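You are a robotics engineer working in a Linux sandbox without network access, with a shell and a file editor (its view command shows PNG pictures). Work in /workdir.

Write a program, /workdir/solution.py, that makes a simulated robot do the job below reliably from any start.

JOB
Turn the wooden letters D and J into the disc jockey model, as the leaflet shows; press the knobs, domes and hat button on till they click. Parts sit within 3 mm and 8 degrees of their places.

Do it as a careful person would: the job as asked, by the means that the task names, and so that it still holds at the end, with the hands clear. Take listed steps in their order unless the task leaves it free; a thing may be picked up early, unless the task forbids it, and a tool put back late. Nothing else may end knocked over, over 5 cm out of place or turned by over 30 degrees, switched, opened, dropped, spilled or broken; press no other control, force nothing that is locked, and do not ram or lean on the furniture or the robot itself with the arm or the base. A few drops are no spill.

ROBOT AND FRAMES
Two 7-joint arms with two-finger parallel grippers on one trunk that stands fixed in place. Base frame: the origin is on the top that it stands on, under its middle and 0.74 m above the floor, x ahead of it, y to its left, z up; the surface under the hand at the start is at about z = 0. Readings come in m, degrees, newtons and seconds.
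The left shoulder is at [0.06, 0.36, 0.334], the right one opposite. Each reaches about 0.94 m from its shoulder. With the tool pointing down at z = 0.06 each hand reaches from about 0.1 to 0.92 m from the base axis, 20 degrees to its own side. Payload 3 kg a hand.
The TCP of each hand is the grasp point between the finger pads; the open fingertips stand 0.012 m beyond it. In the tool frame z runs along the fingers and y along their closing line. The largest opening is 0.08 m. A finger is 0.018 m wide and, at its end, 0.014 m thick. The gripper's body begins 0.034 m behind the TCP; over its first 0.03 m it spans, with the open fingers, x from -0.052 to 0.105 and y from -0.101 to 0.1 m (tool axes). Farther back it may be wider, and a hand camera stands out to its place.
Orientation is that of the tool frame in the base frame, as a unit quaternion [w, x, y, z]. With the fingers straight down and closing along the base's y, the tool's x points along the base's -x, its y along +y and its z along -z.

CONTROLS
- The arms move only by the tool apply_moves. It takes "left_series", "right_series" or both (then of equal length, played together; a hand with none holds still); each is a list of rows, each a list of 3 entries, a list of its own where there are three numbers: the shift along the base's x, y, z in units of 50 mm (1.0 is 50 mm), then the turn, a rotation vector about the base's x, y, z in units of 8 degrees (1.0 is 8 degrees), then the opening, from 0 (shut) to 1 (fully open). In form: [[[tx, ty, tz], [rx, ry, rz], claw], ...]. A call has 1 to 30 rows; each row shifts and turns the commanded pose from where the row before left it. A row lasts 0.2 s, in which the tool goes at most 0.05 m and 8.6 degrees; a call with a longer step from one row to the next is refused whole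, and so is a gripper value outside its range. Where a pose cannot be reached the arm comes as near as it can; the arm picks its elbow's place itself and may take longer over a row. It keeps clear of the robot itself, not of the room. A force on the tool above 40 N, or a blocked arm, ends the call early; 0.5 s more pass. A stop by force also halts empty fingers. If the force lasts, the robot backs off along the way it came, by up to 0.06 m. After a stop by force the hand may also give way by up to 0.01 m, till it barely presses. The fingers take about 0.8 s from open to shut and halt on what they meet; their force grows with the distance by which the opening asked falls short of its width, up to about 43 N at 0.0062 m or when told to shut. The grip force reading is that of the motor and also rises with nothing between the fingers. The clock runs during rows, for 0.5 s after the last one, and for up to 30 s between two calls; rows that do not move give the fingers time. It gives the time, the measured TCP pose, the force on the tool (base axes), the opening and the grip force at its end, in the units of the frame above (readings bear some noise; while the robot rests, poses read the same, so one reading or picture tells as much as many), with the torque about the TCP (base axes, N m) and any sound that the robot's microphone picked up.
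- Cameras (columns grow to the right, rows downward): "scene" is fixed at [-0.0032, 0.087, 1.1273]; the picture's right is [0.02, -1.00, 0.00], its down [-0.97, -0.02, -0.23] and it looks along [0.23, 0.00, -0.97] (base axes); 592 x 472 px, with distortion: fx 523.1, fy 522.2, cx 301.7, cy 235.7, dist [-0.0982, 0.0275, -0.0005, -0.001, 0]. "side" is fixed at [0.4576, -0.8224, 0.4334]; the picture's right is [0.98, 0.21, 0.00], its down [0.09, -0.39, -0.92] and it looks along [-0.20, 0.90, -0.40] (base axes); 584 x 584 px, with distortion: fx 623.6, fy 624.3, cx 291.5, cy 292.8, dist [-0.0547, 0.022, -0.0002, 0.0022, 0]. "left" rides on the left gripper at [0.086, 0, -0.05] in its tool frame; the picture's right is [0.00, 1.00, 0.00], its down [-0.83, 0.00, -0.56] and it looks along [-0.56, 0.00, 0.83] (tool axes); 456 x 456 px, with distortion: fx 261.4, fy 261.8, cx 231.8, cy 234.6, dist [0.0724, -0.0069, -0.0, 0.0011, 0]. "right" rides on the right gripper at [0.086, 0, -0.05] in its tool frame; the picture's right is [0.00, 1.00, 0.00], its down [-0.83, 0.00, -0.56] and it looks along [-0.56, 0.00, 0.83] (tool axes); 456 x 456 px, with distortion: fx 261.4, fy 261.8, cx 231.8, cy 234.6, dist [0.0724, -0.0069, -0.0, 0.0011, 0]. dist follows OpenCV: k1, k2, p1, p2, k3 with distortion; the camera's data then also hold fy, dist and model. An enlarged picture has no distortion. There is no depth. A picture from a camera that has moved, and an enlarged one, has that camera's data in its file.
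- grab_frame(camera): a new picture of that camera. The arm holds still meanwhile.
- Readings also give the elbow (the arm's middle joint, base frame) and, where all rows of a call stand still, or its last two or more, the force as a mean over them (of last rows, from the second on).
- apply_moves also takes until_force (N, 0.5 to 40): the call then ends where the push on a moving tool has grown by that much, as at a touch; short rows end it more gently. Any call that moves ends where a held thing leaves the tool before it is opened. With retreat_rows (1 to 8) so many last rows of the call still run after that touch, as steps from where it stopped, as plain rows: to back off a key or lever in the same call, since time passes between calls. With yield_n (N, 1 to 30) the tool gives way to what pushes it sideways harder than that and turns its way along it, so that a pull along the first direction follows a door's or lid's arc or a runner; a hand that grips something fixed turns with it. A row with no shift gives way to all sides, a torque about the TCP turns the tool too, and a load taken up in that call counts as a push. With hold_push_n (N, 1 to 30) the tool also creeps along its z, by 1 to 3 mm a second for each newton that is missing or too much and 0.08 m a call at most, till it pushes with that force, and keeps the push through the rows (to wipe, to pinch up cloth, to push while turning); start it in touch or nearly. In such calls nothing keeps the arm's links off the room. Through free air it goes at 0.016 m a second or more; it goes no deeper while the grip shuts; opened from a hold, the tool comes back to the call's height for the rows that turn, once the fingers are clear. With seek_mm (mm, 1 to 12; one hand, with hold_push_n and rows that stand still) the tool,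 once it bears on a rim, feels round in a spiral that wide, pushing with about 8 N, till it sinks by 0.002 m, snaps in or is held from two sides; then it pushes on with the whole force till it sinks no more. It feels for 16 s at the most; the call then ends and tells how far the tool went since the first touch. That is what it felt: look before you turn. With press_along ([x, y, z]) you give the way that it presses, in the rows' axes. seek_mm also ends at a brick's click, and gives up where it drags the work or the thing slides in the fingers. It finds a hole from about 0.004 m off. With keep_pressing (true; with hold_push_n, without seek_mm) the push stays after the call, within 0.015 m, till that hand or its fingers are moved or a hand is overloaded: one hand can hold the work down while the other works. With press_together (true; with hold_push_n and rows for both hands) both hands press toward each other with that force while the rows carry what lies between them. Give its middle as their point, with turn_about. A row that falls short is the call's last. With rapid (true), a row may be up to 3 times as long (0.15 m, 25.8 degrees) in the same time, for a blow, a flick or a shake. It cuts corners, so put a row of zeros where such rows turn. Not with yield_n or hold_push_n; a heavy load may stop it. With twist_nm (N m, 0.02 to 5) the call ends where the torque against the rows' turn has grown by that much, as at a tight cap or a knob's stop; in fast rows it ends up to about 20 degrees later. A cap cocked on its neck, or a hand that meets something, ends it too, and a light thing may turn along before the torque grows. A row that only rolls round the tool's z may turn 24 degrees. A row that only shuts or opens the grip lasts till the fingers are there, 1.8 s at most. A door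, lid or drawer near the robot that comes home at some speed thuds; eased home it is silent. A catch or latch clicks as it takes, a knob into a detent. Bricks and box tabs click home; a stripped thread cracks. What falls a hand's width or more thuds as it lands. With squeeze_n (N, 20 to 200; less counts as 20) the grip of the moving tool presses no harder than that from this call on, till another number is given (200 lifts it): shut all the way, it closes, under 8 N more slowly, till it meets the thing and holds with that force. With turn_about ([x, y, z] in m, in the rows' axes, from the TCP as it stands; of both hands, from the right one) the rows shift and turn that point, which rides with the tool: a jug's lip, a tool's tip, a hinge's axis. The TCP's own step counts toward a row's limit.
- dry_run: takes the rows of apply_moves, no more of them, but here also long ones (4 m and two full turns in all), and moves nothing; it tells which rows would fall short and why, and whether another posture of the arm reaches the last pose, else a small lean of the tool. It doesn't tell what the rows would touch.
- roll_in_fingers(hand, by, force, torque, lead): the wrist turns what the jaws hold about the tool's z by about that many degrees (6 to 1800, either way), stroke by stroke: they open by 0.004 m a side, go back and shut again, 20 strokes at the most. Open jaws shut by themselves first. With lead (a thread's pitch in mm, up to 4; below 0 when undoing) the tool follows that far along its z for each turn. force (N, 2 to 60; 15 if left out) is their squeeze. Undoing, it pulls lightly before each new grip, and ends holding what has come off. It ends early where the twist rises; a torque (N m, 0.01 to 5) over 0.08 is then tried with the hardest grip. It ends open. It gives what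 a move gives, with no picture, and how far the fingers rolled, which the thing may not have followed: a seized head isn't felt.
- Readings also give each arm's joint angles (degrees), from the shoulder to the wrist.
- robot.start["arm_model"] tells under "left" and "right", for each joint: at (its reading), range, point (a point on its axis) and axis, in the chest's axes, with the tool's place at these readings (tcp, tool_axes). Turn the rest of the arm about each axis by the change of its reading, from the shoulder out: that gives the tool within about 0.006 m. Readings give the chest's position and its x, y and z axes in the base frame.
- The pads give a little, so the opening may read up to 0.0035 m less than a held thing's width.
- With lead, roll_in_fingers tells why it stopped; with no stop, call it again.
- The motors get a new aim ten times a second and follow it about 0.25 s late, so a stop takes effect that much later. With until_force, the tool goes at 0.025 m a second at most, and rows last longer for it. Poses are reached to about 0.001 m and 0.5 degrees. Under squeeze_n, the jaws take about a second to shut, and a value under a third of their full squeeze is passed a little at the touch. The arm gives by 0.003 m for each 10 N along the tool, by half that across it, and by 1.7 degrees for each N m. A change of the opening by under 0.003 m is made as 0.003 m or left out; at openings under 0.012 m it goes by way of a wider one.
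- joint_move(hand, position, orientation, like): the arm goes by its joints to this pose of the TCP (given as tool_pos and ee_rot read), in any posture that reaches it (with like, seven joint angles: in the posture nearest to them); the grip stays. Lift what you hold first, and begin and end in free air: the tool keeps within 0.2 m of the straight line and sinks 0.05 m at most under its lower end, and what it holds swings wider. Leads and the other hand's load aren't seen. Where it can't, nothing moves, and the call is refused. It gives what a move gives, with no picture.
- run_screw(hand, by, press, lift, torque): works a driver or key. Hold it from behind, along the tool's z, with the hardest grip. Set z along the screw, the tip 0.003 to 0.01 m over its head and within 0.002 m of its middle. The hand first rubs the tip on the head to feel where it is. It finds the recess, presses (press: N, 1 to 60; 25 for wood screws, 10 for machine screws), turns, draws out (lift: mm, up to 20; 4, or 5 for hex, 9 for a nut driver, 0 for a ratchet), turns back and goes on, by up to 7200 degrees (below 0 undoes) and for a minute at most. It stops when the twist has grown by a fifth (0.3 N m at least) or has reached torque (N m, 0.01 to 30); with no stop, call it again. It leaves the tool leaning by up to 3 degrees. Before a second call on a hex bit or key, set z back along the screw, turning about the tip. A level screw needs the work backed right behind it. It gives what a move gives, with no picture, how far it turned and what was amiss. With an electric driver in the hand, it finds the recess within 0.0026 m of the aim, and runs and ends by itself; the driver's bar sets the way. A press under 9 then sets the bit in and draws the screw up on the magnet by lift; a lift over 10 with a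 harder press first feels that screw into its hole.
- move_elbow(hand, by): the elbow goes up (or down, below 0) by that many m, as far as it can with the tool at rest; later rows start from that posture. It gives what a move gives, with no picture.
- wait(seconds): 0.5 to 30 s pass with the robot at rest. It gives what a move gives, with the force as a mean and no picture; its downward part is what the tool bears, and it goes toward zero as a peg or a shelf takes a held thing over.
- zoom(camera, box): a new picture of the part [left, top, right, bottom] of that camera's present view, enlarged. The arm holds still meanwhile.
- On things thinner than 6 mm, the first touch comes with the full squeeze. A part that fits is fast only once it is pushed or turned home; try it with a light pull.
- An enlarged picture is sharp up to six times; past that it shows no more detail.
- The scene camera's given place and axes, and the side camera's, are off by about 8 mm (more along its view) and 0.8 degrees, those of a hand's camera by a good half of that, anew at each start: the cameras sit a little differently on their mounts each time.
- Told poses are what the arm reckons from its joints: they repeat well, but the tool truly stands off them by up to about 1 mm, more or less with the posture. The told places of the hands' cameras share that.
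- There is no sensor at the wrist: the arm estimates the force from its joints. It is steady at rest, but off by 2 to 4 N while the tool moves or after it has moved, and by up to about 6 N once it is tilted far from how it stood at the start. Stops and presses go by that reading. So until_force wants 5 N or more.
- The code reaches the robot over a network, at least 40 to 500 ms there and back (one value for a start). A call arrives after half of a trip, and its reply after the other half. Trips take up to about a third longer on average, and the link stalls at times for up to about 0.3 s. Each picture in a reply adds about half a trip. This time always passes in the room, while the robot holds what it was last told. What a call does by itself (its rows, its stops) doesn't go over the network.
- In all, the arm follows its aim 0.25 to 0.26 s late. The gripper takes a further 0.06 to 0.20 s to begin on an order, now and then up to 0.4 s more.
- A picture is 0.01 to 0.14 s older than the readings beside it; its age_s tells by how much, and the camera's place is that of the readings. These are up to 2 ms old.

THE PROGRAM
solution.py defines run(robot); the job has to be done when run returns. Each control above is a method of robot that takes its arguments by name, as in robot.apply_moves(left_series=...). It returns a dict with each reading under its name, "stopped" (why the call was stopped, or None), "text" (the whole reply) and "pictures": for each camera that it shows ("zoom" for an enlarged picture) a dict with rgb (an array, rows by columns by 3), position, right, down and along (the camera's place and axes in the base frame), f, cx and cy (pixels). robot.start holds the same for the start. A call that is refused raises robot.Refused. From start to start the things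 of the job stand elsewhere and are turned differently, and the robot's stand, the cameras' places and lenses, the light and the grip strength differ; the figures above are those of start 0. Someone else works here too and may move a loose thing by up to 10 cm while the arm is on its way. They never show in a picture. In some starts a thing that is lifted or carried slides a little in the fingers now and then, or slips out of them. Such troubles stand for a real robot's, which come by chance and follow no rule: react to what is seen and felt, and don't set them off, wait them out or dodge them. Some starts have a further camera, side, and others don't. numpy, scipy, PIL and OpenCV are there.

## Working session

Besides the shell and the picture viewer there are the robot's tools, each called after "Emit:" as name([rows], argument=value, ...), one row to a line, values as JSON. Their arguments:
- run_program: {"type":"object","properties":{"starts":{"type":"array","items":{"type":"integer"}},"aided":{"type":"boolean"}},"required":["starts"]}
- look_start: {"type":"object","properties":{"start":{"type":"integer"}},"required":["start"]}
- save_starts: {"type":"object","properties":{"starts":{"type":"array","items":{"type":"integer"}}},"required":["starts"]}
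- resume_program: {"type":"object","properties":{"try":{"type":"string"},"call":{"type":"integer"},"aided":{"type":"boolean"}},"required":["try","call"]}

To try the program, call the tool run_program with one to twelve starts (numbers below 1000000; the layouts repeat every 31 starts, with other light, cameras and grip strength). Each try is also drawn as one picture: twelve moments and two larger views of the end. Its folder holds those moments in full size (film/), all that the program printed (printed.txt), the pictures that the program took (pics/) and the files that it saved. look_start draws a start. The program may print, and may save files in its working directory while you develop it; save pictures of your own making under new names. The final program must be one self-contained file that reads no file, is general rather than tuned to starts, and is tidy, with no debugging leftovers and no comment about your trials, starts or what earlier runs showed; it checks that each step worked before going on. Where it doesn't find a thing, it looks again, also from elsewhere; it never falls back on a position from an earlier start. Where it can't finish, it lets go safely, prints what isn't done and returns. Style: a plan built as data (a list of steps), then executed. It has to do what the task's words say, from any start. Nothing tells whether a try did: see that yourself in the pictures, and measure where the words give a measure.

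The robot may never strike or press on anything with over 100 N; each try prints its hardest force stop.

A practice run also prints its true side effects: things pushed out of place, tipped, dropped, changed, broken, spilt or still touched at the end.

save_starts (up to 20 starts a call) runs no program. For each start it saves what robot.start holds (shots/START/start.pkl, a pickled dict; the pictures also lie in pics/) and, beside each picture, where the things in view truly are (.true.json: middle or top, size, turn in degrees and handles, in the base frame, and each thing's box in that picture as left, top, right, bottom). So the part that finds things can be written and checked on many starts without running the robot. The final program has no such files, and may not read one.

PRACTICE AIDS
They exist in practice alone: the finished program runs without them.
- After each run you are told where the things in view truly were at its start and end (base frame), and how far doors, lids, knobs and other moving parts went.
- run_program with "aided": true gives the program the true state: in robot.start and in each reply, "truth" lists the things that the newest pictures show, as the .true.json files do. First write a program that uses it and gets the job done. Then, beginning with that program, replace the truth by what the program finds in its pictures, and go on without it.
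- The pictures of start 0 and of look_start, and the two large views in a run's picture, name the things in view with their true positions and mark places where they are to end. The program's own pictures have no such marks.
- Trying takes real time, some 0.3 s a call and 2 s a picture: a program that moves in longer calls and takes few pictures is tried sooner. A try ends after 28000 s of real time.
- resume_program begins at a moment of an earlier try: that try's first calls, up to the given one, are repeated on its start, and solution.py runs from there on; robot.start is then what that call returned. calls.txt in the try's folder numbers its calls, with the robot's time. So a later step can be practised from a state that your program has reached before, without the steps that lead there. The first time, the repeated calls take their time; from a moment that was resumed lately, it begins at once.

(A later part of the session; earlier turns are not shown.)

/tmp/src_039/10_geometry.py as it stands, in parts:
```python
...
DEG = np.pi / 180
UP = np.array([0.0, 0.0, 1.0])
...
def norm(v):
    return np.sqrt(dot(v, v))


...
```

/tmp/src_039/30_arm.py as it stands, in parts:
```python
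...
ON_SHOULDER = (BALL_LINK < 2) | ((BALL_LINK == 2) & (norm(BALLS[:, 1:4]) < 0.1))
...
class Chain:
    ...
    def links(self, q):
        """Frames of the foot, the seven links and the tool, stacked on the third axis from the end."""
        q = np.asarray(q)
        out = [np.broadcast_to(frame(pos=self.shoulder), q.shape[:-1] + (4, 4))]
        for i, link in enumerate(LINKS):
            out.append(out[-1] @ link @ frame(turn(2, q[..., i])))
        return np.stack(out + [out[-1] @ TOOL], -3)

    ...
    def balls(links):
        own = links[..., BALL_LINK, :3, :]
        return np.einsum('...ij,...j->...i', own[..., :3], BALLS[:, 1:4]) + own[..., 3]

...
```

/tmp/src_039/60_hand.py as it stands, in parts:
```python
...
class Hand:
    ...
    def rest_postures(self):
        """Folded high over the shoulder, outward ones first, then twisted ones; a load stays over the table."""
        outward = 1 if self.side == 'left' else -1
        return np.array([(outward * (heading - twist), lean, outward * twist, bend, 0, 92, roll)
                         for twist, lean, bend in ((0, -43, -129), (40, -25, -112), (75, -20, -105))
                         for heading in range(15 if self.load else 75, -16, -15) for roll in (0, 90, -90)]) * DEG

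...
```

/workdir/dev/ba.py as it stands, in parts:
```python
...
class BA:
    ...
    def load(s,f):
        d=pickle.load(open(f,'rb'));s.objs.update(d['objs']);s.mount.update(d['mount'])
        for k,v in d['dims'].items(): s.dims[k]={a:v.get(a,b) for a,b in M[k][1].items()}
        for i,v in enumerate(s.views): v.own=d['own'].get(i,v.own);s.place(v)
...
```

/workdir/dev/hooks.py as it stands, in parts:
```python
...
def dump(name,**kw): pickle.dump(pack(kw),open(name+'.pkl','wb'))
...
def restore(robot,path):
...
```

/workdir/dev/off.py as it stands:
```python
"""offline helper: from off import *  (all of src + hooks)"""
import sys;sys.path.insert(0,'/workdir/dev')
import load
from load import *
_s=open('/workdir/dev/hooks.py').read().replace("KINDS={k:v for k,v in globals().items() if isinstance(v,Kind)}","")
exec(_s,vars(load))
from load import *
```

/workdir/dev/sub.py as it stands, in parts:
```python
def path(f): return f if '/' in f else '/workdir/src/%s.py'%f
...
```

```bash
cd /workdir; cat > tmp/b3.py <<'E'
import sys;sys.path.insert(0,'tmp')
from p1 import *
import pickle
import matplotlib
E
python -c "import matplotlib" 2>&1; cat > tmp/b3.py <<'E'
import sys;sys.path.insert(0,'tmp')
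from p1 import *
import pickle
c=restore(None,'runs/039_start267/cp_s11.pkl')
H={h.side:h for h in c.hands}
rows=[r for r in pickle.load(open('tmp/allmoves.pkl','rb'))]
out=[]
for side in H:
    ch=H[side].chain;R=[r for r in rows if r[2]==side]
    L=np.array([r[5] for r in R]);A=np.array([r[6] for r in R]);ok=np.array([r[3] for r in R])
    lL,lA=ch.links(L),ch.links(A)
    d=norm(ch.balls(lL)-ch.balls(lA))[:,~ON_SHOULDER].max(1);td=norm(lL[:,8,:3,3]-lA[:,8,:3,3])
    eL,eA=lL[:,4,:3,3]-ch.shoulder,lA[:,4,:3,3]-ch.shoulder
    for i,r in enumerate(R): out.append((r[0],r[1],side,ok[i],d[i],td[i],eL[i],eA[i],L[i],A[i]))
ok=[o for o in out if o[3] and o[5]<.01]
d=np.array([o[4] for o in ok]);print(len(ok),np.percentile(d,[50,90,99,99.9]),[(l,(d>l).sum()) for l in (.02,.03,.05,.08,.12)])
for i in np.argsort(-d)[:60]:
    o=ok[i];print(o[0],o[1],o[2][0],'%.3f'%o[4],'eL',o[6].round(2),'eA',o[7].round(2),'L',o[8].round(2))
ex=np.array([o[6][0] for o in ok]);ez=np.array([o[6][2] for o in ok]);q2=np.array([o[8][1] for o in ok])
for a in np.arange(-.34,.3,.02):
    m=(ex>=a)&(ex<a+.02)
    if m.any(): print('%.2f'%a,m.sum(),np.percentile(d[m],[50,90,99,100]).round(3))
print('by z')
for a in np.arange(-.1,.34,.03):
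    m=(ez>=a)&(ez<a+.03)&(ex>-.12)
    if m.any(): print('%.2f'%a,m.sum(),np.percentile(d[m],[50,90,99,100]).round(3))
pickle.dump(out,open('tmp/allmoves2.pkl','wb'))
E
python tmp/b3.py
```

```text
Traceback (most recent call last):
  File "<string>", line 1, in <module>
    import matplotlib
ModuleNotFoundError: No module named 'matplotlib'
17398 [0.002 0.006 0.015 0.116] [(0.02, np.int64(88)), (0.03, np.int64(43)), (0.05, np.int64(31)), (0.08, np.int64(28)), (0.12, np.int64(17))]
038_start225 376.0 l 0.400 eL [-0.13  0.28  0.12] eA [-0.18 -0.08  0.26] L [-1.03 -1.44  0.43 -2.26 -0.45  1.21  0.32]
036_start101 1319.5 r 0.395 eL [ 0.27 -0.17  0.04] eA [0.1  0.02 0.31] L [ 2.38 -1.58 -0.94 -1.7  -0.01  1.11  0.46]
033_start51 79.1 l 0.391 eL [-0.15  0.26  0.13] eA [0.19 0.12 0.24] L [-1.12 -1.39 -0.31 -2.18  0.38  0.97  0.14]
036_start45 601.0 r 0.365 eL [-0.26  0.03  0.2 ] eA [0.05 0.17 0.27] L [-0.2  -1.17 -0.29 -2.    0.6   1.54  0.16]
036_start33 1191.5 l 0.340 eL [-0.1   0.27  0.16] eA [-0.23 -0.02  0.23] L [-1.21 -1.33  0.06 -1.8   0.31  1.62  0.16]
039_start268 751.8 l 0.288 eL [0.13 0.27 0.12] eA [-0.11  0.19  0.24] L [-1.87 -1.39  0.61 -2.58 -0.26  1.54  0.92]
039_start268 201.9 l 0.251 eL [-0.21 -0.18  0.17] eA [-0.22  0.05  0.24] L [ 0.62 -1.26 -0.33 -2.05 -0.09  1.87  0.47]
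036_start106 971.7 l 0.231 eL [-0.22 -0.02  0.24] eA [-0.08 -0.18  0.26] L [ 0.07 -0.99 -0.04 -1.45 -0.7   1.53 -0.41]
033_start44 1441.7 l 0.199 eL [-0.23  0.08  0.22] eA [-0.07  0.2   0.25] L [-0.43 -1.08 -0.21 -2.15  0.9   2.84  0.07]
039_start268 1516.0 l 0.181 eL [-0.21  0.25  0.04] eA [-0.25  0.13  0.17] L [-0.66 -1.6   0.88 -2.99  2.21  2.45  1.23]
038_start217 464.6 l 0.163 eL [-0.27  0.13  0.13] eA [-0.27 -0.02  0.18] L [-0.33 -1.4   0.4  -2.53  1.14  0.96 -0.28]
038_start231 209.3 l 0.141 eL [-0.22 -0.06  0.23] eA [-0.12 -0.14  0.27] L [ 0.37 -1.01  0.36 -2.   -0.18  1.73  0.04]
038_start213 1342.5 r 0.138 eL [-0.28  0.    0.18] eA [-0.21  0.11  0.22] L [-0.11 -1.24 -0.33 -1.77  0.41  1.47  0.43]
033_start48 1550.5 l 0.130 eL [-0.02  0.32  0.08] eA [-0.1   0.27  0.15] L [ 1.79  1.53 -2.45 -2.42  1.23  1.29 -0.87]
039_start250 1621.7 r 0.129 eL [-0.21 -0.06  0.24] eA [-0.12 -0.14  0.27] L [ 0.4  -0.98  0.39 -2.17 -0.26  1.87 -0.29]
036_start45 16067.9 r 0.127 eL [-0.2   0.07  0.25] eA [-0.15 -0.04  0.29] L [-0.17 -0.91  0.5  -2.03  0.3   1.84  0.15]
033_start70 1820.9 r 0.124 eL [-0.28  0.09  0.14] eA [-0.26 -0.01  0.19] L [-0.2  -1.34  0.48 -2.15  0.35  1.36  0.2 ]
033_start51 92.1 l 0.117 eL [-0.18  0.27  0.05] eA [-0.08  0.3   0.09] L [-1.08 -1.64 -0.39 -2.68  0.01  1.59 -0.71]
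037_start60 243.3 l 0.115 eL [-0.25 -0.06  0.2 ] eA [-0.23  0.05  0.23] L [ 0.12 -1.15 -0.34 -2.15  0.59  1.25 -0.41]
036_start45 16375.5 r 0.112 eL [-0.22 -0.03  0.24] eA [-0.16 -0.12  0.26] L [ 0.22 -1.01  0.19 -1.53 -0.45  2.1  -0.25]
037_start56 368.2 r 0.112 eL [-0.18  0.12  0.25] eA [-0.15  0.02  0.29] L [-0.37 -0.9   0.6  -1.81 -0.39  1.42 -0.08]
036_start46 1563.7 r 0.112 eL [-0.2   0.05  0.25] eA [-0.17 -0.05  0.28] L [-0.11 -0.92  0.33 -1.77  0.03  1.62 -0.21]
033_start43 1060.7 l 0.105 eL [ 0.05 -0.27  0.18] eA [-0.   -0.22  0.24] L [ 1.53 -1.15 -0.77 -1.32 -0.03  1.49 -0.16]
037_start54 1016.2 l 0.099 eL [-0.2   0.01  0.26] eA [-0.14  0.08  0.29] L [-0.26 -0.88 -0.5  -1.74 -0.45  1.53  0.8 ]
038_start205 1021.6 l 0.098 eL [-0.16 -0.13  0.26] eA [-0.15 -0.04  0.29] L [ 0.49 -0.88 -0.53 -1.92  0.03  1.57 -0.51]
038_start220 1024.1 r 0.092 eL [-0.19 -0.06  0.26] eA [-0.13 -0.12  0.27] L [ 0.38 -0.9   0.23 -1.98 -0.24  1.85 -0.51]
039_start268 71.2 l 0.082 eL [0.02 0.29 0.16] eA [-0.03  0.25  0.2 ] L [-1.48 -1.27  0.64 -2.41 -0.97  0.6   2.12]
039_start268 1499.5 l 0.082 eL [0.14 0.3  0.01] eA [0.1  0.3  0.09] L [ 1.38  1.63 -1.96 -2.59  0.53  2.16  2.01]
039_start274 1316.0 l 0.078 eL [-0.22 -0.08  0.23] eA [-0.19 -0.03  0.27] L [ 0.11 -0.97 -0.79 -1.86  0.37  1.43 -0.17]
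036_start45 20837.1 r 0.077 eL [0.14 0.19 0.22] eA [0.11 0.15 0.27] L [ 0.99  0.57 -0.12 -0.29 -0.38  1.08 -3.06]
038_start218 287.9 r 0.055 eL [-0.24  0.05  0.22] eA [-0.21  0.01  0.25] L [ 0.01 -1.02  0.72 -2.41 -0.17  2.2   0.05]
039_start265 1234.6 l 0.044 eL [-0.1   0.14  0.28] eA [-0.1   0.1   0.29] L [-0.68 -0.74  0.68 -1.97 -1.48  3.67  2.04]
038_start229 438.7 l 0.041 eL [0.21 0.22 0.13] eA [0.18 0.22 0.16] L [-2.13 -1.33  0.8  -2.6   0.8   1.42 -1.26]
038_start217 1743.4 r 0.040 eL [ 0.11 -0.3   0.05] eA [ 0.08 -0.31  0.07] L [ 1.75 -1.62 -0.73 -2.78 -0.8   1.4   0.92]
039_start258 654.1 l 0.037 eL [-0.1  -0.12  0.29] eA [-0.12 -0.15  0.27] L [-2.73  0.57  2.04 -2.37 -0.56  2.03 -1.69]
033_start48 1560.8 l 0.035 eL [-0.21  0.25 -0.01] eA [-0.21  0.25  0.03] L [-0.61 -1.58  1.62 -2.83  1.1   1.23 -1.22]
037_start50 760.2 r 0.033 eL [ 0.29  0.15 -0.02] eA [0.29 0.15 0.01] L [ 0.73  1.68 -1.69 -2.99  2.11  0.56  1.35]
038_start229 440.6 l 0.033 eL [0.21 0.22 0.12] eA [0.2  0.21 0.15] L [-2.08 -1.23  1.35 -2.82  1.29  1.81 -1.31]
037_start54 1022.7 l 0.032 eL [0.11 0.31 0.  ] eA [0.11 0.31 0.03] L [-1.66 -1.58  1.48 -2.82  1.59  1.66  0.2 ]
033_start43 387.4 l 0.032 eL [0.14 0.22 0.2 ] eA [0.12 0.21 0.22] L [-1.86 -1.04  1.05 -2.89  0.96  1.97 -1.15]
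033_start59 500.0 l 0.031 eL [0.1  0.26 0.17] eA [0.09 0.25 0.19] L [-1.7  -1.15  1.02 -2.93  1.92  2.26  1.32]
038_start229 553.7 l 0.031 eL [-0.09  0.3   0.1 ] eA [-0.09  0.29  0.13] L [-1.   -1.22  1.65 -2.84  1.04  1.31 -0.69]
036_start33 462.5 l 0.030 eL [-0.26  0.16  0.1 ] eA [-0.26  0.16  0.13] L [-0.29 -1.3   1.39 -2.84  1.22  1.52 -0.39]
033_start59 528.8 l 0.030 eL [0.2  0.25 0.07] eA [0.2  0.24 0.1 ] L [-1.98 -1.35  1.59 -2.77  1.29  1.79 -1.6 ]
037_start49 869.9 r 0.030 eL [0.24 0.15 0.16] eA [0.22 0.16 0.18] L [ 0.28  0.99  1.38 -2.16 -2.42  0.82 -1.04]
037_start54 912.2 r 0.029 eL [0.26 0.07 0.18] eA [0.24 0.07 0.2 ] L [-0.04  0.95  1.56 -2.5  -2.07  1.07 -0.79]
036_start106 426.3 l 0.029 eL [-0.28 -0.08  0.15] eA [-0.27 -0.07  0.18] L [ 0.57 -1.05  1.63 -2.88  0.95  1.59 -0.62]
037_start76 1212.8 l 0.029 eL [-0.25  0.18  0.1 ] eA [-0.25  0.17  0.13] L [-0.36 -1.32  1.29 -2.87  1.35  1.72 -0.79]
038_start230 560.1 l 0.028 eL [-0.28 -0.07  0.16] eA [-0.26 -0.07  0.18] L [ 0.56 -1.03  1.64 -2.86  0.8   1.65 -0.86]
038_start229 480.9 l 0.028 eL [0.26 0.19 0.07] eA [0.24 0.2  0.09] L [-2.33 -1.51  0.84 -2.55  0.89  1.24  2.01]
037_start61 326.2 l 0.027 eL [0.1  0.21 0.23] eA [0.09 0.2  0.25] L [-1.67 -0.86  1.21 -2.87  1.09  1.88  0.14]
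036_start40 618.3 r 0.026 eL [-0.26  0.19  0.05] eA [-0.25  0.19  0.07] L [-0.38 -1.42  1.61 -2.85  1.59  2.   -3.17]
033_start36 998.2 r 0.026 eL [0.23 0.11 0.2 ] eA [0.22 0.11 0.22] L [ 0.11  0.85  1.45 -2.36 -2.02  1.17 -0.78]
039_start264 1642.0 l 0.026 eL [0.11 0.3  0.07] eA [0.1 0.3 0.1] L [-1.69 -1.45  1.1  -2.85  0.85  1.6   1.37]
037_start52 863.9 l 0.026 eL [0.08 0.08 0.31] eA [0.09 0.1  0.3 ] L [ 1.55  0.32 -1.8  -2.39  0.23  1.81  2.76]
036_start106 442.4 l 0.025 eL [-0.26  0.05  0.19] eA [-0.25  0.05  0.21] L [ 0.13 -0.88  1.76 -2.85  0.97  1.53 -0.76]
033_start59 723.4 l 0.025 eL [0.12 0.26 0.16] eA [0.11 0.25 0.18] L [-1.73 -1.15  1.19 -2.89  1.22  1.99  1.26]
036_start46 601.3 l 0.025 eL [0.07 0.2  0.25] eA [0.07 0.18 0.26] L [-1.54 -0.74  1.27 -2.9   1.13  2.31 -0.72]
039_start264 1643.4 l 0.025 eL [0.11 0.3  0.08] eA [0.1  0.29 0.1 ] L [-1.66 -1.39  1.24 -2.89  0.98  1.7   1.4 ]
033_start51 90.1 l 0.024 eL [-0.21  0.24  0.05] eA [-0.2   0.25  0.07] L [-1.07 -1.55 -1.04 -2.59 -0.28  1.18 -0.83]
-0.32 1 [0.003 0.003 0.003 0.003]
-0.30 3 [0.013 0.019 0.02  0.02 ]
-0.28 10 [0.029 0.14  0.161 0.163]
-0.26 7 [0.026 0.215 0.35  0.365]
-0.24 22 [0.004 0.109 0.187 0.199]
-0.22 37 [0.003 0.111 0.244 0.251]
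-0.20 58 [0.002 0.011 0.118 0.127]
-0.18 105 [0.002 0.007 0.109 0.117]
-0.16 335 [0.002 0.004 0.01  0.391]
-0.14 280 [0.002 0.005 0.017 0.4  ]
-0.12 278 [0.002 0.006 0.009 0.018]
-0.10 464 [0.002 0.004 0.017 0.34 ]
-0.08 699 [0.002 0.004 0.01  0.016]
-0.06 1697 [0.008 0.009 0.01  0.019]
-0.04 1012 [0.002 0.004 0.01  0.024]
-0.02 1276 [0.002 0.004 0.009 0.13 ]
0.00 1244 [0.002 0.004 0.01  0.022]
0.02 1308 [0.002 0.004 0.011 0.082]
0.04 1179 [0.002 0.004 0.01  0.105]
0.06 1175 [0.002 0.004 0.014 0.025]
0.08 1228 [0.002 0.005 0.012 0.027]
0.10 1366 [0.002 0.005 0.013 0.04 ]
0.12 1328 [0.002 0.005 0.012 0.288]
0.14 1053 [0.002 0.005 0.014 0.077]
0.16 565 [0.002 0.005 0.01  0.018]
0.18 372 [0.002 0.006 0.018 0.03 ]
0.20 135 [0.003 0.009 0.027 0.041]
0.22 78 [0.004 0.011 0.027 0.03 ]
0.24 32 [0.007 0.014 0.024 0.028]
0.26 39 [0.018 0.019 0.256 0.395]
0.28 9 [0.009 0.026 0.033 0.033]
by z
-0.04 1 [0.033 0.033 0.033 0.033]
-0.01 28 [0.019 0.019 0.068 0.082]
0.02 21 [0.006 0.024 0.324 0.395]
0.05 47 [0.005 0.023 0.084 0.13 ]
0.08 144 [0.004 0.01  0.025 0.031]
0.11 117 [0.003 0.009 0.04  0.288]
0.14 172 [0.003 0.008 0.046 0.34 ]
0.17 278 [0.003 0.007 0.023 0.105]
0.20 417 [0.003 0.008 0.023 0.077]
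0.23 766 [0.002 0.007 0.017 0.025]
0.26 3410 [0.003 0.009 0.012 0.044]
0.29 5611 [0.002 0.004 0.011 0.026]
0.32 5528 [0.002 0.004 0.006 0.011]
```

```bash
cd /workdir; cat > tmp/b4.py <<'E'
import sys;sys.path.insert(0,'tmp')
from p1 import *
import pickle
c=restore(None,'runs/039_start267/cp_s11.pkl')
ch=c.hands[0].chain
out=[o for o in pickle.load(open('tmp/allmoves2.pkl','rb')) if o[3] and o[5]<.01]
L=np.array([o[8] for o in out]);d=np.array([o[4] for o in out])
l=ch.links(L);e=l[:,4,:3,3]-ch.shoulder;w=l[:,5,:3,3]-ch.shoulder
u=w/norm(w)[:,None];r=e-(e*u).sum(1)[:,None]*u;up=UP-u[:,2:]*u
sw=np.arccos(np.clip((r*up).sum(1)/norm(r)/norm(up),-1,1))/DEG;hor=norm(w[:,:2])
for a in range(0,180,15):
    m=(sw>=a)&(sw<a+15)
    if m.any(): print('swivel',a,m.sum(),np.percentile(d[m],[50,90,99,100]).round(3))
for a in np.arange(0,.4,.03):
    m=(hor>=a)&(hor<a+.03)
    if m.any(): print('hor %.2f'%a,m.sum(),np.percentile(d[m],[50,90,99,100]).round(3))
for a in np.arange(-1.8,-.5,.1):
    m=(L[:,1]>=a)&(L[:,1]<a+.1)
    if m.any(): print('q2 %.2f'%a,m.sum(),np.percentile(d[m],[50,90,99,100]).round(3))
for i in np.argsort(-d)[:40]: print('%.3f sw %.0f hor %.2f wz %.2f'%(d[i],sw[i],hor[i],w[i,2]),L[i].round(2))
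for lim in (.1,.12,.14,.16,.18):
    m=(hor<lim);print(lim,m.sum(),'rest max',np.sort(d[~m])[-8:].round(3))
E
python tmp/b4.py
```

```text
swivel 0 16041 [0.002 0.006 0.009 0.024]
swivel 15 781 [0.003 0.009 0.017 0.026]
swivel 30 254 [0.005 0.014 0.024 0.092]
swivel 45 168 [0.005 0.021 0.128 0.199]
swivel 60 54 [0.013 0.032 0.126 0.141]
swivel 75 72 [0.018 0.026 0.212 0.288]
swivel 90 13 [0.035 0.129 0.337 0.365]
swivel 105 7 [0.251 0.397 0.4   0.4  ]
swivel 120 4 [0.059 0.13  0.137 0.138]
swivel 150 1 [0.004 0.004 0.004 0.004]
swivel 165 3 [0.231 0.318 0.338 0.34 ]
hor 0.03 1 [0.001 0.001 0.001 0.001]
hor 0.06 5 [0.002 0.004 0.005 0.006]
hor 0.09 8 [0.002 0.063 0.186 0.199]
hor 0.12 31 [0.005 0.117 0.325 0.365]
hor 0.15 54 [0.004 0.085 0.316 0.391]
hor 0.18 123 [0.003 0.012 0.329 0.4  ]
hor 0.21 1793 [0.008 0.009 0.014 0.138]
hor 0.24 1115 [0.002 0.006 0.025 0.13 ]
hor 0.27 1840 [0.002 0.005 0.017 0.055]
hor 0.30 1746 [0.002 0.004 0.01  0.044]
hor 0.33 1600 [0.002 0.004 0.01  0.082]
hor 0.36 1738 [0.002 0.004 0.014 0.037]
hor 0.39 1496 [0.002 0.004 0.012 0.026]
q2 -1.70 4 [0.028 0.094 0.115 0.117]
q2 -1.60 7 [0.032 0.266 0.382 0.395]
q2 -1.50 9 [0.019 0.101 0.37  0.4  ]
q2 -1.40 15 [0.03  0.319 0.384 0.391]
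q2 -1.30 10 [0.028 0.149 0.24  0.251]
q2 -1.20 13 [0.013 0.113 0.335 0.365]
q2 -1.10 43 [0.006 0.031 0.175 0.199]
q2 -1.00 83 [0.004 0.019 0.147 0.231]
q2 -0.90 129 [0.002 0.01  0.078 0.099]
q2 -0.80 1693 [0.008 0.009 0.011 0.044]
q2 -0.70 370 [0.002 0.005 0.014 0.018]
q2 -0.60 692 [0.002 0.005 0.009 0.013]
0.400 sw 109 hor 0.20 wz 0.41 [-1.03 -1.44  0.43 -2.26 -0.45  1.21  0.32]
0.395 sw 114 hor 0.52 wz 0.28 [ 2.38 -1.58 -0.94 -1.7  -0.01  1.11  0.46]
0.391 sw 117 hor 0.16 wz 0.45 [-1.12 -1.39 -0.31 -2.18  0.38  0.97  0.14]
0.365 sw 99 hor 0.14 wz 0.50 [-0.2  -1.17 -0.29 -2.    0.6   1.54  0.16]
0.340 sw 169 hor 0.19 wz 0.54 [-1.21 -1.33  0.06 -1.8   0.31  1.62  0.16]
0.288 sw 80 hor 0.21 wz 0.29 [-1.87 -1.39  0.61 -2.58 -0.26  1.54  0.92]
0.251 sw 108 hor 0.17 wz 0.48 [ 0.62 -1.26 -0.33 -2.05 -0.09  1.87  0.47]
0.231 sw 171 hor 0.12 wz 0.62 [ 0.07 -0.99 -0.04 -1.45 -0.7   1.53 -0.41]
0.199 sw 55 hor 0.11 wz 0.47 [-0.43 -1.08 -0.21 -2.15  0.9   2.84  0.07]
0.181 sw 81 hor 0.18 wz 0.14 [-0.66 -1.6   0.88 -2.99  2.21  2.45  1.23]
0.163 sw 83 hor 0.14 wz 0.35 [-0.33 -1.4   0.4  -2.53  1.14  0.96 -0.28]
0.141 sw 67 hor 0.17 wz 0.49 [ 0.37 -1.01  0.36 -2.   -0.18  1.73  0.04]
0.138 sw 128 hor 0.22 wz 0.53 [-0.11 -1.24 -0.33 -1.77  0.41  1.47  0.43]
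0.130 sw 100 hor 0.26 wz 0.31 [ 1.79  1.53 -2.45 -2.42  1.23  1.29 -0.87]
0.129 sw 51 hor 0.19 wz 0.44 [ 0.4  -0.98  0.39 -2.17 -0.26  1.87 -0.29]
0.127 sw 56 hor 0.23 wz 0.46 [-0.17 -0.91  0.5  -2.03  0.3   1.84  0.15]
0.124 sw 103 hor 0.22 wz 0.43 [-0.2  -1.34  0.48 -2.15  0.35  1.36  0.2 ]
0.117 sw 104 hor 0.13 wz 0.30 [-1.08 -1.64 -0.39 -2.68  0.01  1.59 -0.71]
0.115 sw 78 hor 0.15 wz 0.46 [ 0.12 -1.15 -0.34 -2.15  0.59  1.25 -0.41]
0.112 sw 134 hor 0.14 wz 0.60 [ 0.22 -1.01  0.19 -1.53 -0.45  2.1  -0.25]
0.112 sw 69 hor 0.27 wz 0.50 [-0.37 -0.9   0.6  -1.81 -0.39  1.42 -0.08]
0.112 sw 73 hor 0.15 wz 0.55 [-0.11 -0.92  0.33 -1.77  0.03  1.62 -0.21]
0.105 sw 109 hor 0.44 wz 0.48 [ 1.53 -1.15 -0.77 -1.32 -0.03  1.49 -0.16]
0.099 sw 70 hor 0.23 wz 0.53 [-0.26 -0.88 -0.5  -1.74 -0.45  1.53  0.8 ]
0.098 sw 59 hor 0.24 wz 0.48 [ 0.49 -0.88 -0.53 -1.92  0.03  1.57 -0.51]
0.092 sw 42 hor 0.14 wz 0.50 [ 0.38 -0.9   0.23 -1.98 -0.24  1.85 -0.51]
0.082 sw 77 hor 0.24 wz 0.33 [-1.48 -1.27  0.64 -2.41 -0.97  0.6   2.12]
0.082 sw 96 hor 0.33 wz 0.13 [ 1.38  1.63 -1.96 -2.59  0.53  2.16  2.01]
0.078 sw 73 hor 0.34 wz 0.44 [ 0.11 -0.97 -0.79 -1.86  0.37  1.43 -0.17]
0.077 sw 174 hor 0.47 wz 0.54 [ 0.99  0.57 -0.12 -0.29 -0.38  1.08 -3.06]
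0.055 sw 56 hor 0.28 wz 0.30 [ 0.01 -1.02  0.72 -2.41 -0.17  2.2   0.05]
0.044 sw 45 hor 0.31 wz 0.43 [-0.68 -0.74  0.68 -1.97 -1.48  3.67  2.04]
0.041 sw 76 hor 0.25 wz 0.25 [-2.13 -1.33  0.8  -2.6   0.8   1.42 -1.26]
0.040 sw 91 hor 0.20 wz 0.22 [ 1.75 -1.62 -0.73 -2.78 -0.8   1.4   0.92]
0.037 sw 32 hor 0.38 wz 0.18 [-2.73  0.57  2.04 -2.37 -0.56  2.03 -1.69]
0.035 sw 91 hor 0.28 wz -0.01 [-0.61 -1.58  1.62 -2.83  1.1   1.23 -1.22]
0.033 sw 95 hor 0.23 wz 0.03 [ 0.73  1.68 -1.69 -2.99  2.11  0.56  1.35]
0.033 sw 69 hor 0.28 wz 0.05 [-2.08 -1.23  1.35 -2.82  1.29  1.81 -1.31]
0.032 sw 90 hor 0.28 wz 0.03 [-1.66 -1.58  1.48 -2.82  1.59  1.66  0.2 ]
0.032 sw 53 hor 0.24 wz 0.09 [-1.86 -1.04  1.05 -2.89  0.96  1.97 -1.15]
0.1 8 rest max [0.231 0.251 0.288 0.34  0.365 0.391 0.395 0.4  ]
0.12 14 rest max [0.231 0.251 0.288 0.34  0.365 0.391 0.395 0.4  ]
0.14 24 rest max [0.163 0.181 0.251 0.288 0.34  0.391 0.395 0.4  ]
0.16 57 rest max [0.138 0.141 0.181 0.251 0.288 0.34  0.395 0.4  ]
0.18 99 rest max [0.127 0.129 0.13  0.138 0.288 0.34  0.395 0.4  ]
```

```bash
cd /workdir; cat >> tmp/b4.py <<'E'
print()
for base,top,z0,z1 in ((40,90,.3,.2),(35,90,.3,.2),(40,80,.28,.2),(35,78,.3,.22),(40,78,.3,.25)):
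    lim=np.interp(w[:,2],[z1,z0],[top,base]);m=sw>lim
    print(base,top,z0,z1,m.sum(),'rest max',np.sort(d[~m])[-8:].round(3))
for h in c.hands:
    q=h.rest_postures();l=ch.links(q);e=l[:,4,:3,3]-ch.shoulder;w=l[:,5,:3,3]-ch.shoulder
    u=w/norm(w)[:,None];r=e-(e*u).sum(1)[:,None]*u;up=UP-u[:,2:]*u
    print(np.unique((np.arccos(np.clip((r*up).sum(1)/norm(r)/norm(up),-1,1))/DEG).round()))
E
python tmp/b4.py | tail -8; grep -h "was blocked" runs/03[789]_start*/log.txt | grep stopped\ [lr] | cut -c1-330; grep -l "was blocked" runs/03[789]_start*/log.txt
```

```text
40 90 0.3 0.2 100 rest max [0.03  0.03  0.031 0.031 0.032 0.033 0.037 0.181]
35 90 0.3 0.2 116 rest max [0.03  0.03  0.031 0.031 0.032 0.033 0.037 0.181]
40 80 0.28 0.2 151 rest max [0.03  0.03  0.03  0.031 0.031 0.032 0.033 0.037]
35 78 0.3 0.22 165 rest max [0.03  0.03  0.03  0.031 0.031 0.032 0.033 0.037]
40 78 0.3 0.25 142 rest max [0.03  0.03  0.031 0.031 0.032 0.033 0.037 0.041]
[ 0. 23. 24.]
[ 0. 23. 24.]
[1045|2213| 265|615]    stopped left stopped in row 9 (left hand): the arm was blocked (forearm on something outside); the commanded pose is now the measured one [ 0.475 -0.282  0.034] [0.2 2.  1.1] [-0.54  1.27 -0.78 -1.1   0.87  2.08 -1.38]
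[1058|1805| 197|524]    stopped left stopped (left hand): the arm was blocked (upper arm on something outside); the commanded pose is now the measured one [0.2   0.003 0.739] [-0.1 -0.2 -0.8] [-1.21 -0.58 -0.14 -1.75  0.41  1.61 -0.91]
runs/037_start53/log.txt
runs/039_start267/log.txt
```

```bash
cd /workdir; cat src/65_reach.py
```

```text
# ----------------------------------------------------------------------------
# Choosing grasps, and the lanes along which a hand comes and goes
# ----------------------------------------------------------------------------

SLACK = 0.008     # the fingers open so much wider than the part
STANDOFF = 0.04   # the empty hand comes and goes so far along its fingers
LEAST_GAP = 0.0008
HAND_UNDERSIDE = np.array([[(x, y, z) for x, y, z in (
    (0.108, 0.01 * s, -0.047), (0.016, 0.1 * s, -0.0335), (-0.016, 0.1 * s, -0.0335), (0.029, 0.1 * s, -0.055),
    (-0.029, 0.1 * s, -0.055), (-0.05, 0.015 * s, -0.044))] for s in np.linspace(-1, 1, 21)])
PAD_OFFSETS = np.array([*itertools.product((0, -4, 4), [0], (2, 5, 7, 8.7)), *itertools.product((-6, 6), [0], (7.5, 9))])


@dataclass(eq=False)
class Grasps:
    """Tool poses in a part's frame, with the width that each holds, its cost, and which of them are turned alike."""
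    poses: np.ndarray
    widths: np.ndarray
    costs: np.ndarray
    groups: np.ndarray

    @staticmethod
    def single(pose, width):
        return Grasps(pose[None], np.array([width]), np.zeros(1), np.zeros(1, int))


@lru_cache
def grasps_of(kind, lever=np.inf):
    """Grasps all round each pinch of a kind, up to a lever from its socket's axis, in which the pads meet nothing else.

    Deep, central and near the socket is cheap.
    """
    found, cloud = [], kind.shape.cloud.astype(np.float32)
    ways = itertools.product(enumerate(kind.pinches), np.arange(24) * 15 * DEG, (0, np.pi))
    for group, ((rank, (axis, width, places)), angle, flip) in enumerate(ways):
        across = unit(np.cross(axis, Z if abs(axis[2]) < 0.99 else X))
        rot = np.c_[across, axis, np.cross(across, axis)] @ turn(1, angle) @ turn(2, flip)
        for place, offset in itertools.product([p for p in np.array(places) if norm(p[:2]) * MM < lever], PAD_OFFSETS):
            pose = frame(rot, (place - rot @ offset) * MM)
            fingers, hand = hand_distances(cloud, pose, width * MM + SLACK)
            if fingers > 1.5 * MM and hand > 2 * MM and hand_distances(cloud, pose, width * MM)[0] > -0.9 * MM:
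                cost = 0.04 * rank + 0.012 * offset[0] ** 2 + 0.004 * offset[2] ** 2 + 0.012 * norm(place[:2])
                found.append((pose, width * MM, cost, group))
    return Grasps(*map(np.array, zip(*found)))


def backed(pose, distance=STANDOFF):
    return pose @ frame(pos=-distance * Z)


def stations(start, end, step):
    """Poses along a straight way, at most a step apart, without its start."""
    count = int(gap(start, end)[0] / step) + 1
    return frame(start[:3, :3], np.linspace(start[:3, 3], end[:3, 3], count + 1)[1:])


def tightness(gaps, least):
    """The cost of gaps at the fingers and at the hand's body; infinite if they are too narrow."""
    if gaps[0] < least or gaps[1] < least + 2 * MM:
        return np.inf
    return 150 * max(0, 3 * MM - gaps[0]) + 80 * max(0, 9 * MM - gaps[1])


def follow_ways(chain, space, q, ways, least=0.01):
    """Where postures end up along each of several ways from one pose, and the cost of close calls and wild swings."""
    ends, room, berth, swing = [], np.full(len(q), np.inf), np.full(len(q), np.inf), np.zeros(len(q))
    for way in ways:
        here = q
        for pose in way:
            before, distance = here, gap(chain.tool(here), pose)[0]
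            here, fine = chain.follow(here, pose)
            outer, own = space.arm_gaps(chain, here)
            room = np.minimum.reduce([room, outer, own - 0.008, np.where(fine, 0.25 * chain.margin(here), 0)])
            berth = np.minimum(berth, own)
            swing = np.maximum(swing, travel_of(before, here) / np.maximum(distance, 0.02))
        ends.append(here)
    costs = 30 * np.maximum(0.025 - room, 0) + 20 * np.maximum(0.055 - berth, 0) + 0.2 * np.maximum(swing - 5, 0)
    return ends, np.where(room > least, costs, np.inf)


def lane_postures(chain, space, pose, ways):
    """The postures at the far end of the first way from which the arm gets along all, with their costs, the best first."""
    q, valid = chain.solve(pose[None], 24)
    q = q[valid]
    q = q[np.minimum(*space.arm_gaps(chain, q)) > 0.006] if len(q) else q
    if not len(q):
        return q, np.zeros(0)
    ends, costs = follow_ways(chain, space, q, [[pose, *way] for way in ways])
    costs += chain.awkwardness(q)
    order = np.argsort(costs)[:np.isfinite(costs).sum()]
    return ends[0][order], costs[order]


def least_awkwardness(chain, poses):
    solutions = (chain.solve(chunk, 12) for chunk in np.array_split(poses, len(poses) // 400 + 1))
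    return np.concatenate([np.where(valid, chain.awkwardness(q), np.inf).min(1) for q, valid in solutions])


@dataclass
class Lane:
    """How a hand gets to a part and away."""
    part: Body
    grasp: np.ndarray      # the tool's pose in the part's frame
    width: float
    ways: list             # tool poses from the part out to the entry, and out to the exit
    space: Space           # what stands close by
    slide: np.ndarray      # by which the part is pushed over the table, if at all
    postures: np.ndarray = None  # in which the arm may enter, the best first

    @property
    def pose(self):
        return self.part.pose @ self.grasp

    def allows(self, pose):
        """Whether the lane still serves for a pose a little off the one that it was made for."""
        distance, angle = gap(pose, self.pose)
        planned, actual = (self.space.hand_gaps(p, self.width + SLACK) for p in (self.pose, pose))
        return distance < 8 * MM and angle < 8 * DEG and np.all(actual > np.minimum(planned - 2 * MM, 0))


class Site:
    """The ways in which one hand can get at a part in any of several poses at one place, to take it or to leave it.

    A table holds the costs by grasp and pose; its entries rise as they are checked, first for the hand, then for the arm.
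    With a slide, the hand pushes the part so far over the table before it lifts.
    """

    def __init__(self, hand, part, part_poses, grasps, placing, least_gap=LEAST_GAP, given_costs=0, slide=0 * X):
        cell = hand.cell
        self.hand, self.part, self.grasps, self.placing, self.least_gap = hand, part, grasps, placing, least_gap
        self.slide = slide
        self.parts = [Body(part.kind, pose) for pose in part_poses]
        self.space = cell.space(hand, hand.other.rest_posture(self.parts[0].centre), more=self.parts[:1], without=[part])
        self.around = cell.near(self.parts[0].centre, 0.19 + norm(slide), without=[part])
        cloth = cell.cloth[cKDTree(self.parts[0].cloud).query(cell.cloth, distance_upper_bound=0.04)[0] > 0.03]
        self.close = Space(self.around, cloth, self.space.corner, None)
        leans = np.arccos(np.clip(-grasps.poses[:, :3, 2] @ part_poses[:, 2, :3].T, -1, 1))
        costs = given_costs + 0.4 * (leans / (45 * DEG)) ** 2
        rows, columns = np.nonzero(np.isfinite(costs) & (leans < 100 * DEG))
        poses = part_poses[columns] @ grasps.poses[rows]
        hopeful = self.in_the_open(poses, grasps.widths[rows] + SLACK)
        entries, poses = (rows[hopeful], columns[hopeful]), poses[hopeful]
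        _, first, family = np.unique(grasps.groups[entries[0]] * len(part_poses) + entries[1],
                                     return_index=True, return_inverse=True)
        self.awkwardness = np.full(costs.shape, np.inf)
        self.awkwardness[entries] = least_awkwardness(hand.chain, poses[first])[family]
        self.costs = costs + self.awkwardness
        self.costs[entries] += cell.rng.normal(0, cell.whim, len(first))[family]
        for pose in hand.shunned:
            distance, angle = gap(poses, pose)
            self.costs[entries] += 2 * np.exp(-(distance / 0.03) ** 2 - (angle / (20 * DEG)) ** 2)
        self.checks_left, self.misgivings, self.lanes = np.full(costs.shape, 2), np.zeros(costs.shape), {}

    @property
    def barred(self):
        """A column that is infinite for the grasps that are of no use here, and zero for the others."""
        return np.where(np.isfinite(self.costs).any(1, keepdims=True), 0, np.inf)

    def in_the_open(self, poses, openings):
        """A quick sieve: the indices of the poses in which the fingers are above their floor and the hand above all else."""
        origin, tops, kept = self.parts[0].centre - 0.3, np.zeros((150, 150)), np.arange(len(poses))

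        def cells(points):
            return tuple(np.moveaxis(np.clip((points - origin)[..., :2] / 0.004, 0, 149).astype(int), -1, 0))

        np.maximum.at(tops, cells(self.close.points), self.close.points[:, 2])
        for corner, side in itertools.product(box_corners(FINGER_BOXES[:1])[1::2], (1, -1)):
            tips = carry(poses[kept], corner * [1, side, 1]) + poses[kept, :3, 1] * side * openings[kept, None] / 2
            kept = kept[tips[:, 2] - self.hand.cell.floor_under(tips) > self.least_gap]
        for corners in HAND_UNDERSIDE:
            points = carry(poses[kept], corners)
            kept = kept[np.all(points[..., 2] > tops[cells(points)] + self.least_gap + 2 * MM, -1)]
        return kept

    def refine(self, entry):
        rise = self.check_arm(entry) if entry in self.lanes else self.check_hand(entry)
        self.costs[entry] += rise
        self.checks_left[entry] -= 1

    def check_hand(self, entry):
        part, grasp, width = self.parts[entry[1]], self.grasps.poses[entry[0]], self.grasps.widths[entry[0]]
        pose, load = part.pose @ grasp, Body(part.kind, inverse(grasp))
        end, opening = shifted(pose, self.slide), width + SLACK
        loaded = opening if self.slide.any() else width

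        def passage(start, end, opening, step=0.018, by_part=True):
            for station in stations(start, end, step):
                gaps = self.close.hand_gaps(station, opening)
                if by_part:
                    gaps = np.minimum(gaps, np.add(hand_distances(part.cloud, station, opening), 0.5 * MM))
                yield tightness(gaps, self.least_gap)

        def costs():
            yield from passage(pose, pose, opening)
            yield from passage(pose, end, loaded, 0.01, by_part=False)
            yield from passage(pose, standoff, opening)
            riders = np.vstack([finger_balls(loaded), load_balls(load)])
            tops.append(self.close.clear_above(shifted(end, STANDOFF * UP), riders))
            yield from passage(end, tops[0], loaded, by_part=False)
            tops.append(self.space.clear_above(standoff, finger_balls(opening)))
            yield from passage(standoff, tops[1], opening)

        standoff, tops, worst = backed(pose), [], 0
        for cost in costs():
            worst = max(worst, cost)
            if np.isinf(worst):
                return worst
        sweep = stations(pose, end, 0.06) if self.slide.any() else []
        ways = [[*sweep, *stations(end, tops[0], 0.06)], [standoff, *stations(standoff, tops[1], 0.06)]]
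        self.lanes[entry] = Lane(part, grasp, width, ways if self.placing else ways[::-1], self.close, self.slide)
        return worst + self.blindness(part, pose, width)

    def blindness(self, part, pose, width):
        """A cost for what the camera would miss, from just above: of the part, or of what lies round its seat."""
        hover = shifted(pose, 0.02 * UP)
        eye, screens = carry(hover, CAMERA_MOUNT[:3, 3]), finger_bodies(hover, width)
        points = part.cloud[::len(part.shape.cloud) // 12]
        if self.placing:
            seat = part.pose[:3, 3]
            points = np.vstack([seat + 0.005 * UP + turn(2, np.arange(6) * 60 * DEG) @ (r * X) for r in (0.007, 0.018)])
            screens.append(part.moved(frame(pos=0.02 * UP)))
        return (0.8 if self.placing else 2.5) * np.mean(nearest_depth(self.around + screens, eye, points - eye) < 0.93)

    def check_arm(self, entry):
        lane = self.lanes[entry]
        lane.postures, costs = lane_postures(self.hand.chain, self.space, lane.pose, lane.ways)
        if not len(costs):
            self.misgivings[self.grasps.groups == self.grasps.groups[entry[0]], entry[1]] += 0.7
        return costs[0] - self.awkwardness[entry] if len(costs) else np.inf


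def best_lanes(sites, limit=np.inf, effort=3000, haste=0.1):
    """The cheapest grasp that passes all checks at all sites: its cost and its lane at each.

    Each check that an entry has yet to pass counts against it by a growing haste, so that not all near equals are tried.
    """
    grasp_costs = sites[0].grasps.costs
    rows = np.arange(len(grasp_costs))
    for _ in range(effort):
        rows = rows[grasp_costs[rows] + sum(site.costs[rows].min(1) for site in sites) < limit]
        if not len(rows):
            break
        ranks = [site.costs[rows] + (haste + site.misgivings[rows] / 2) * site.checks_left[rows] for site in sites]
        best = np.argmin(grasp_costs[rows] + sum(rank.min(1) for rank in ranks))
        entries = {site: (rows[best], rank[best].argmin()) for site, rank in zip(sites, ranks)}
        site = max(sites, key=lambda site: site.checks_left[entries[site]])
        if not site.checks_left[entries[site]]:
            return (grasp_costs[rows[best]] + sum(site.costs[entries[site]] for site in sites),
                    [site.lanes[entries[site]] for site in sites])
        site.refine(entries[site])
        haste += 0.002 * np.isfinite(site.costs[entries[site]])
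    return np.inf, None
```

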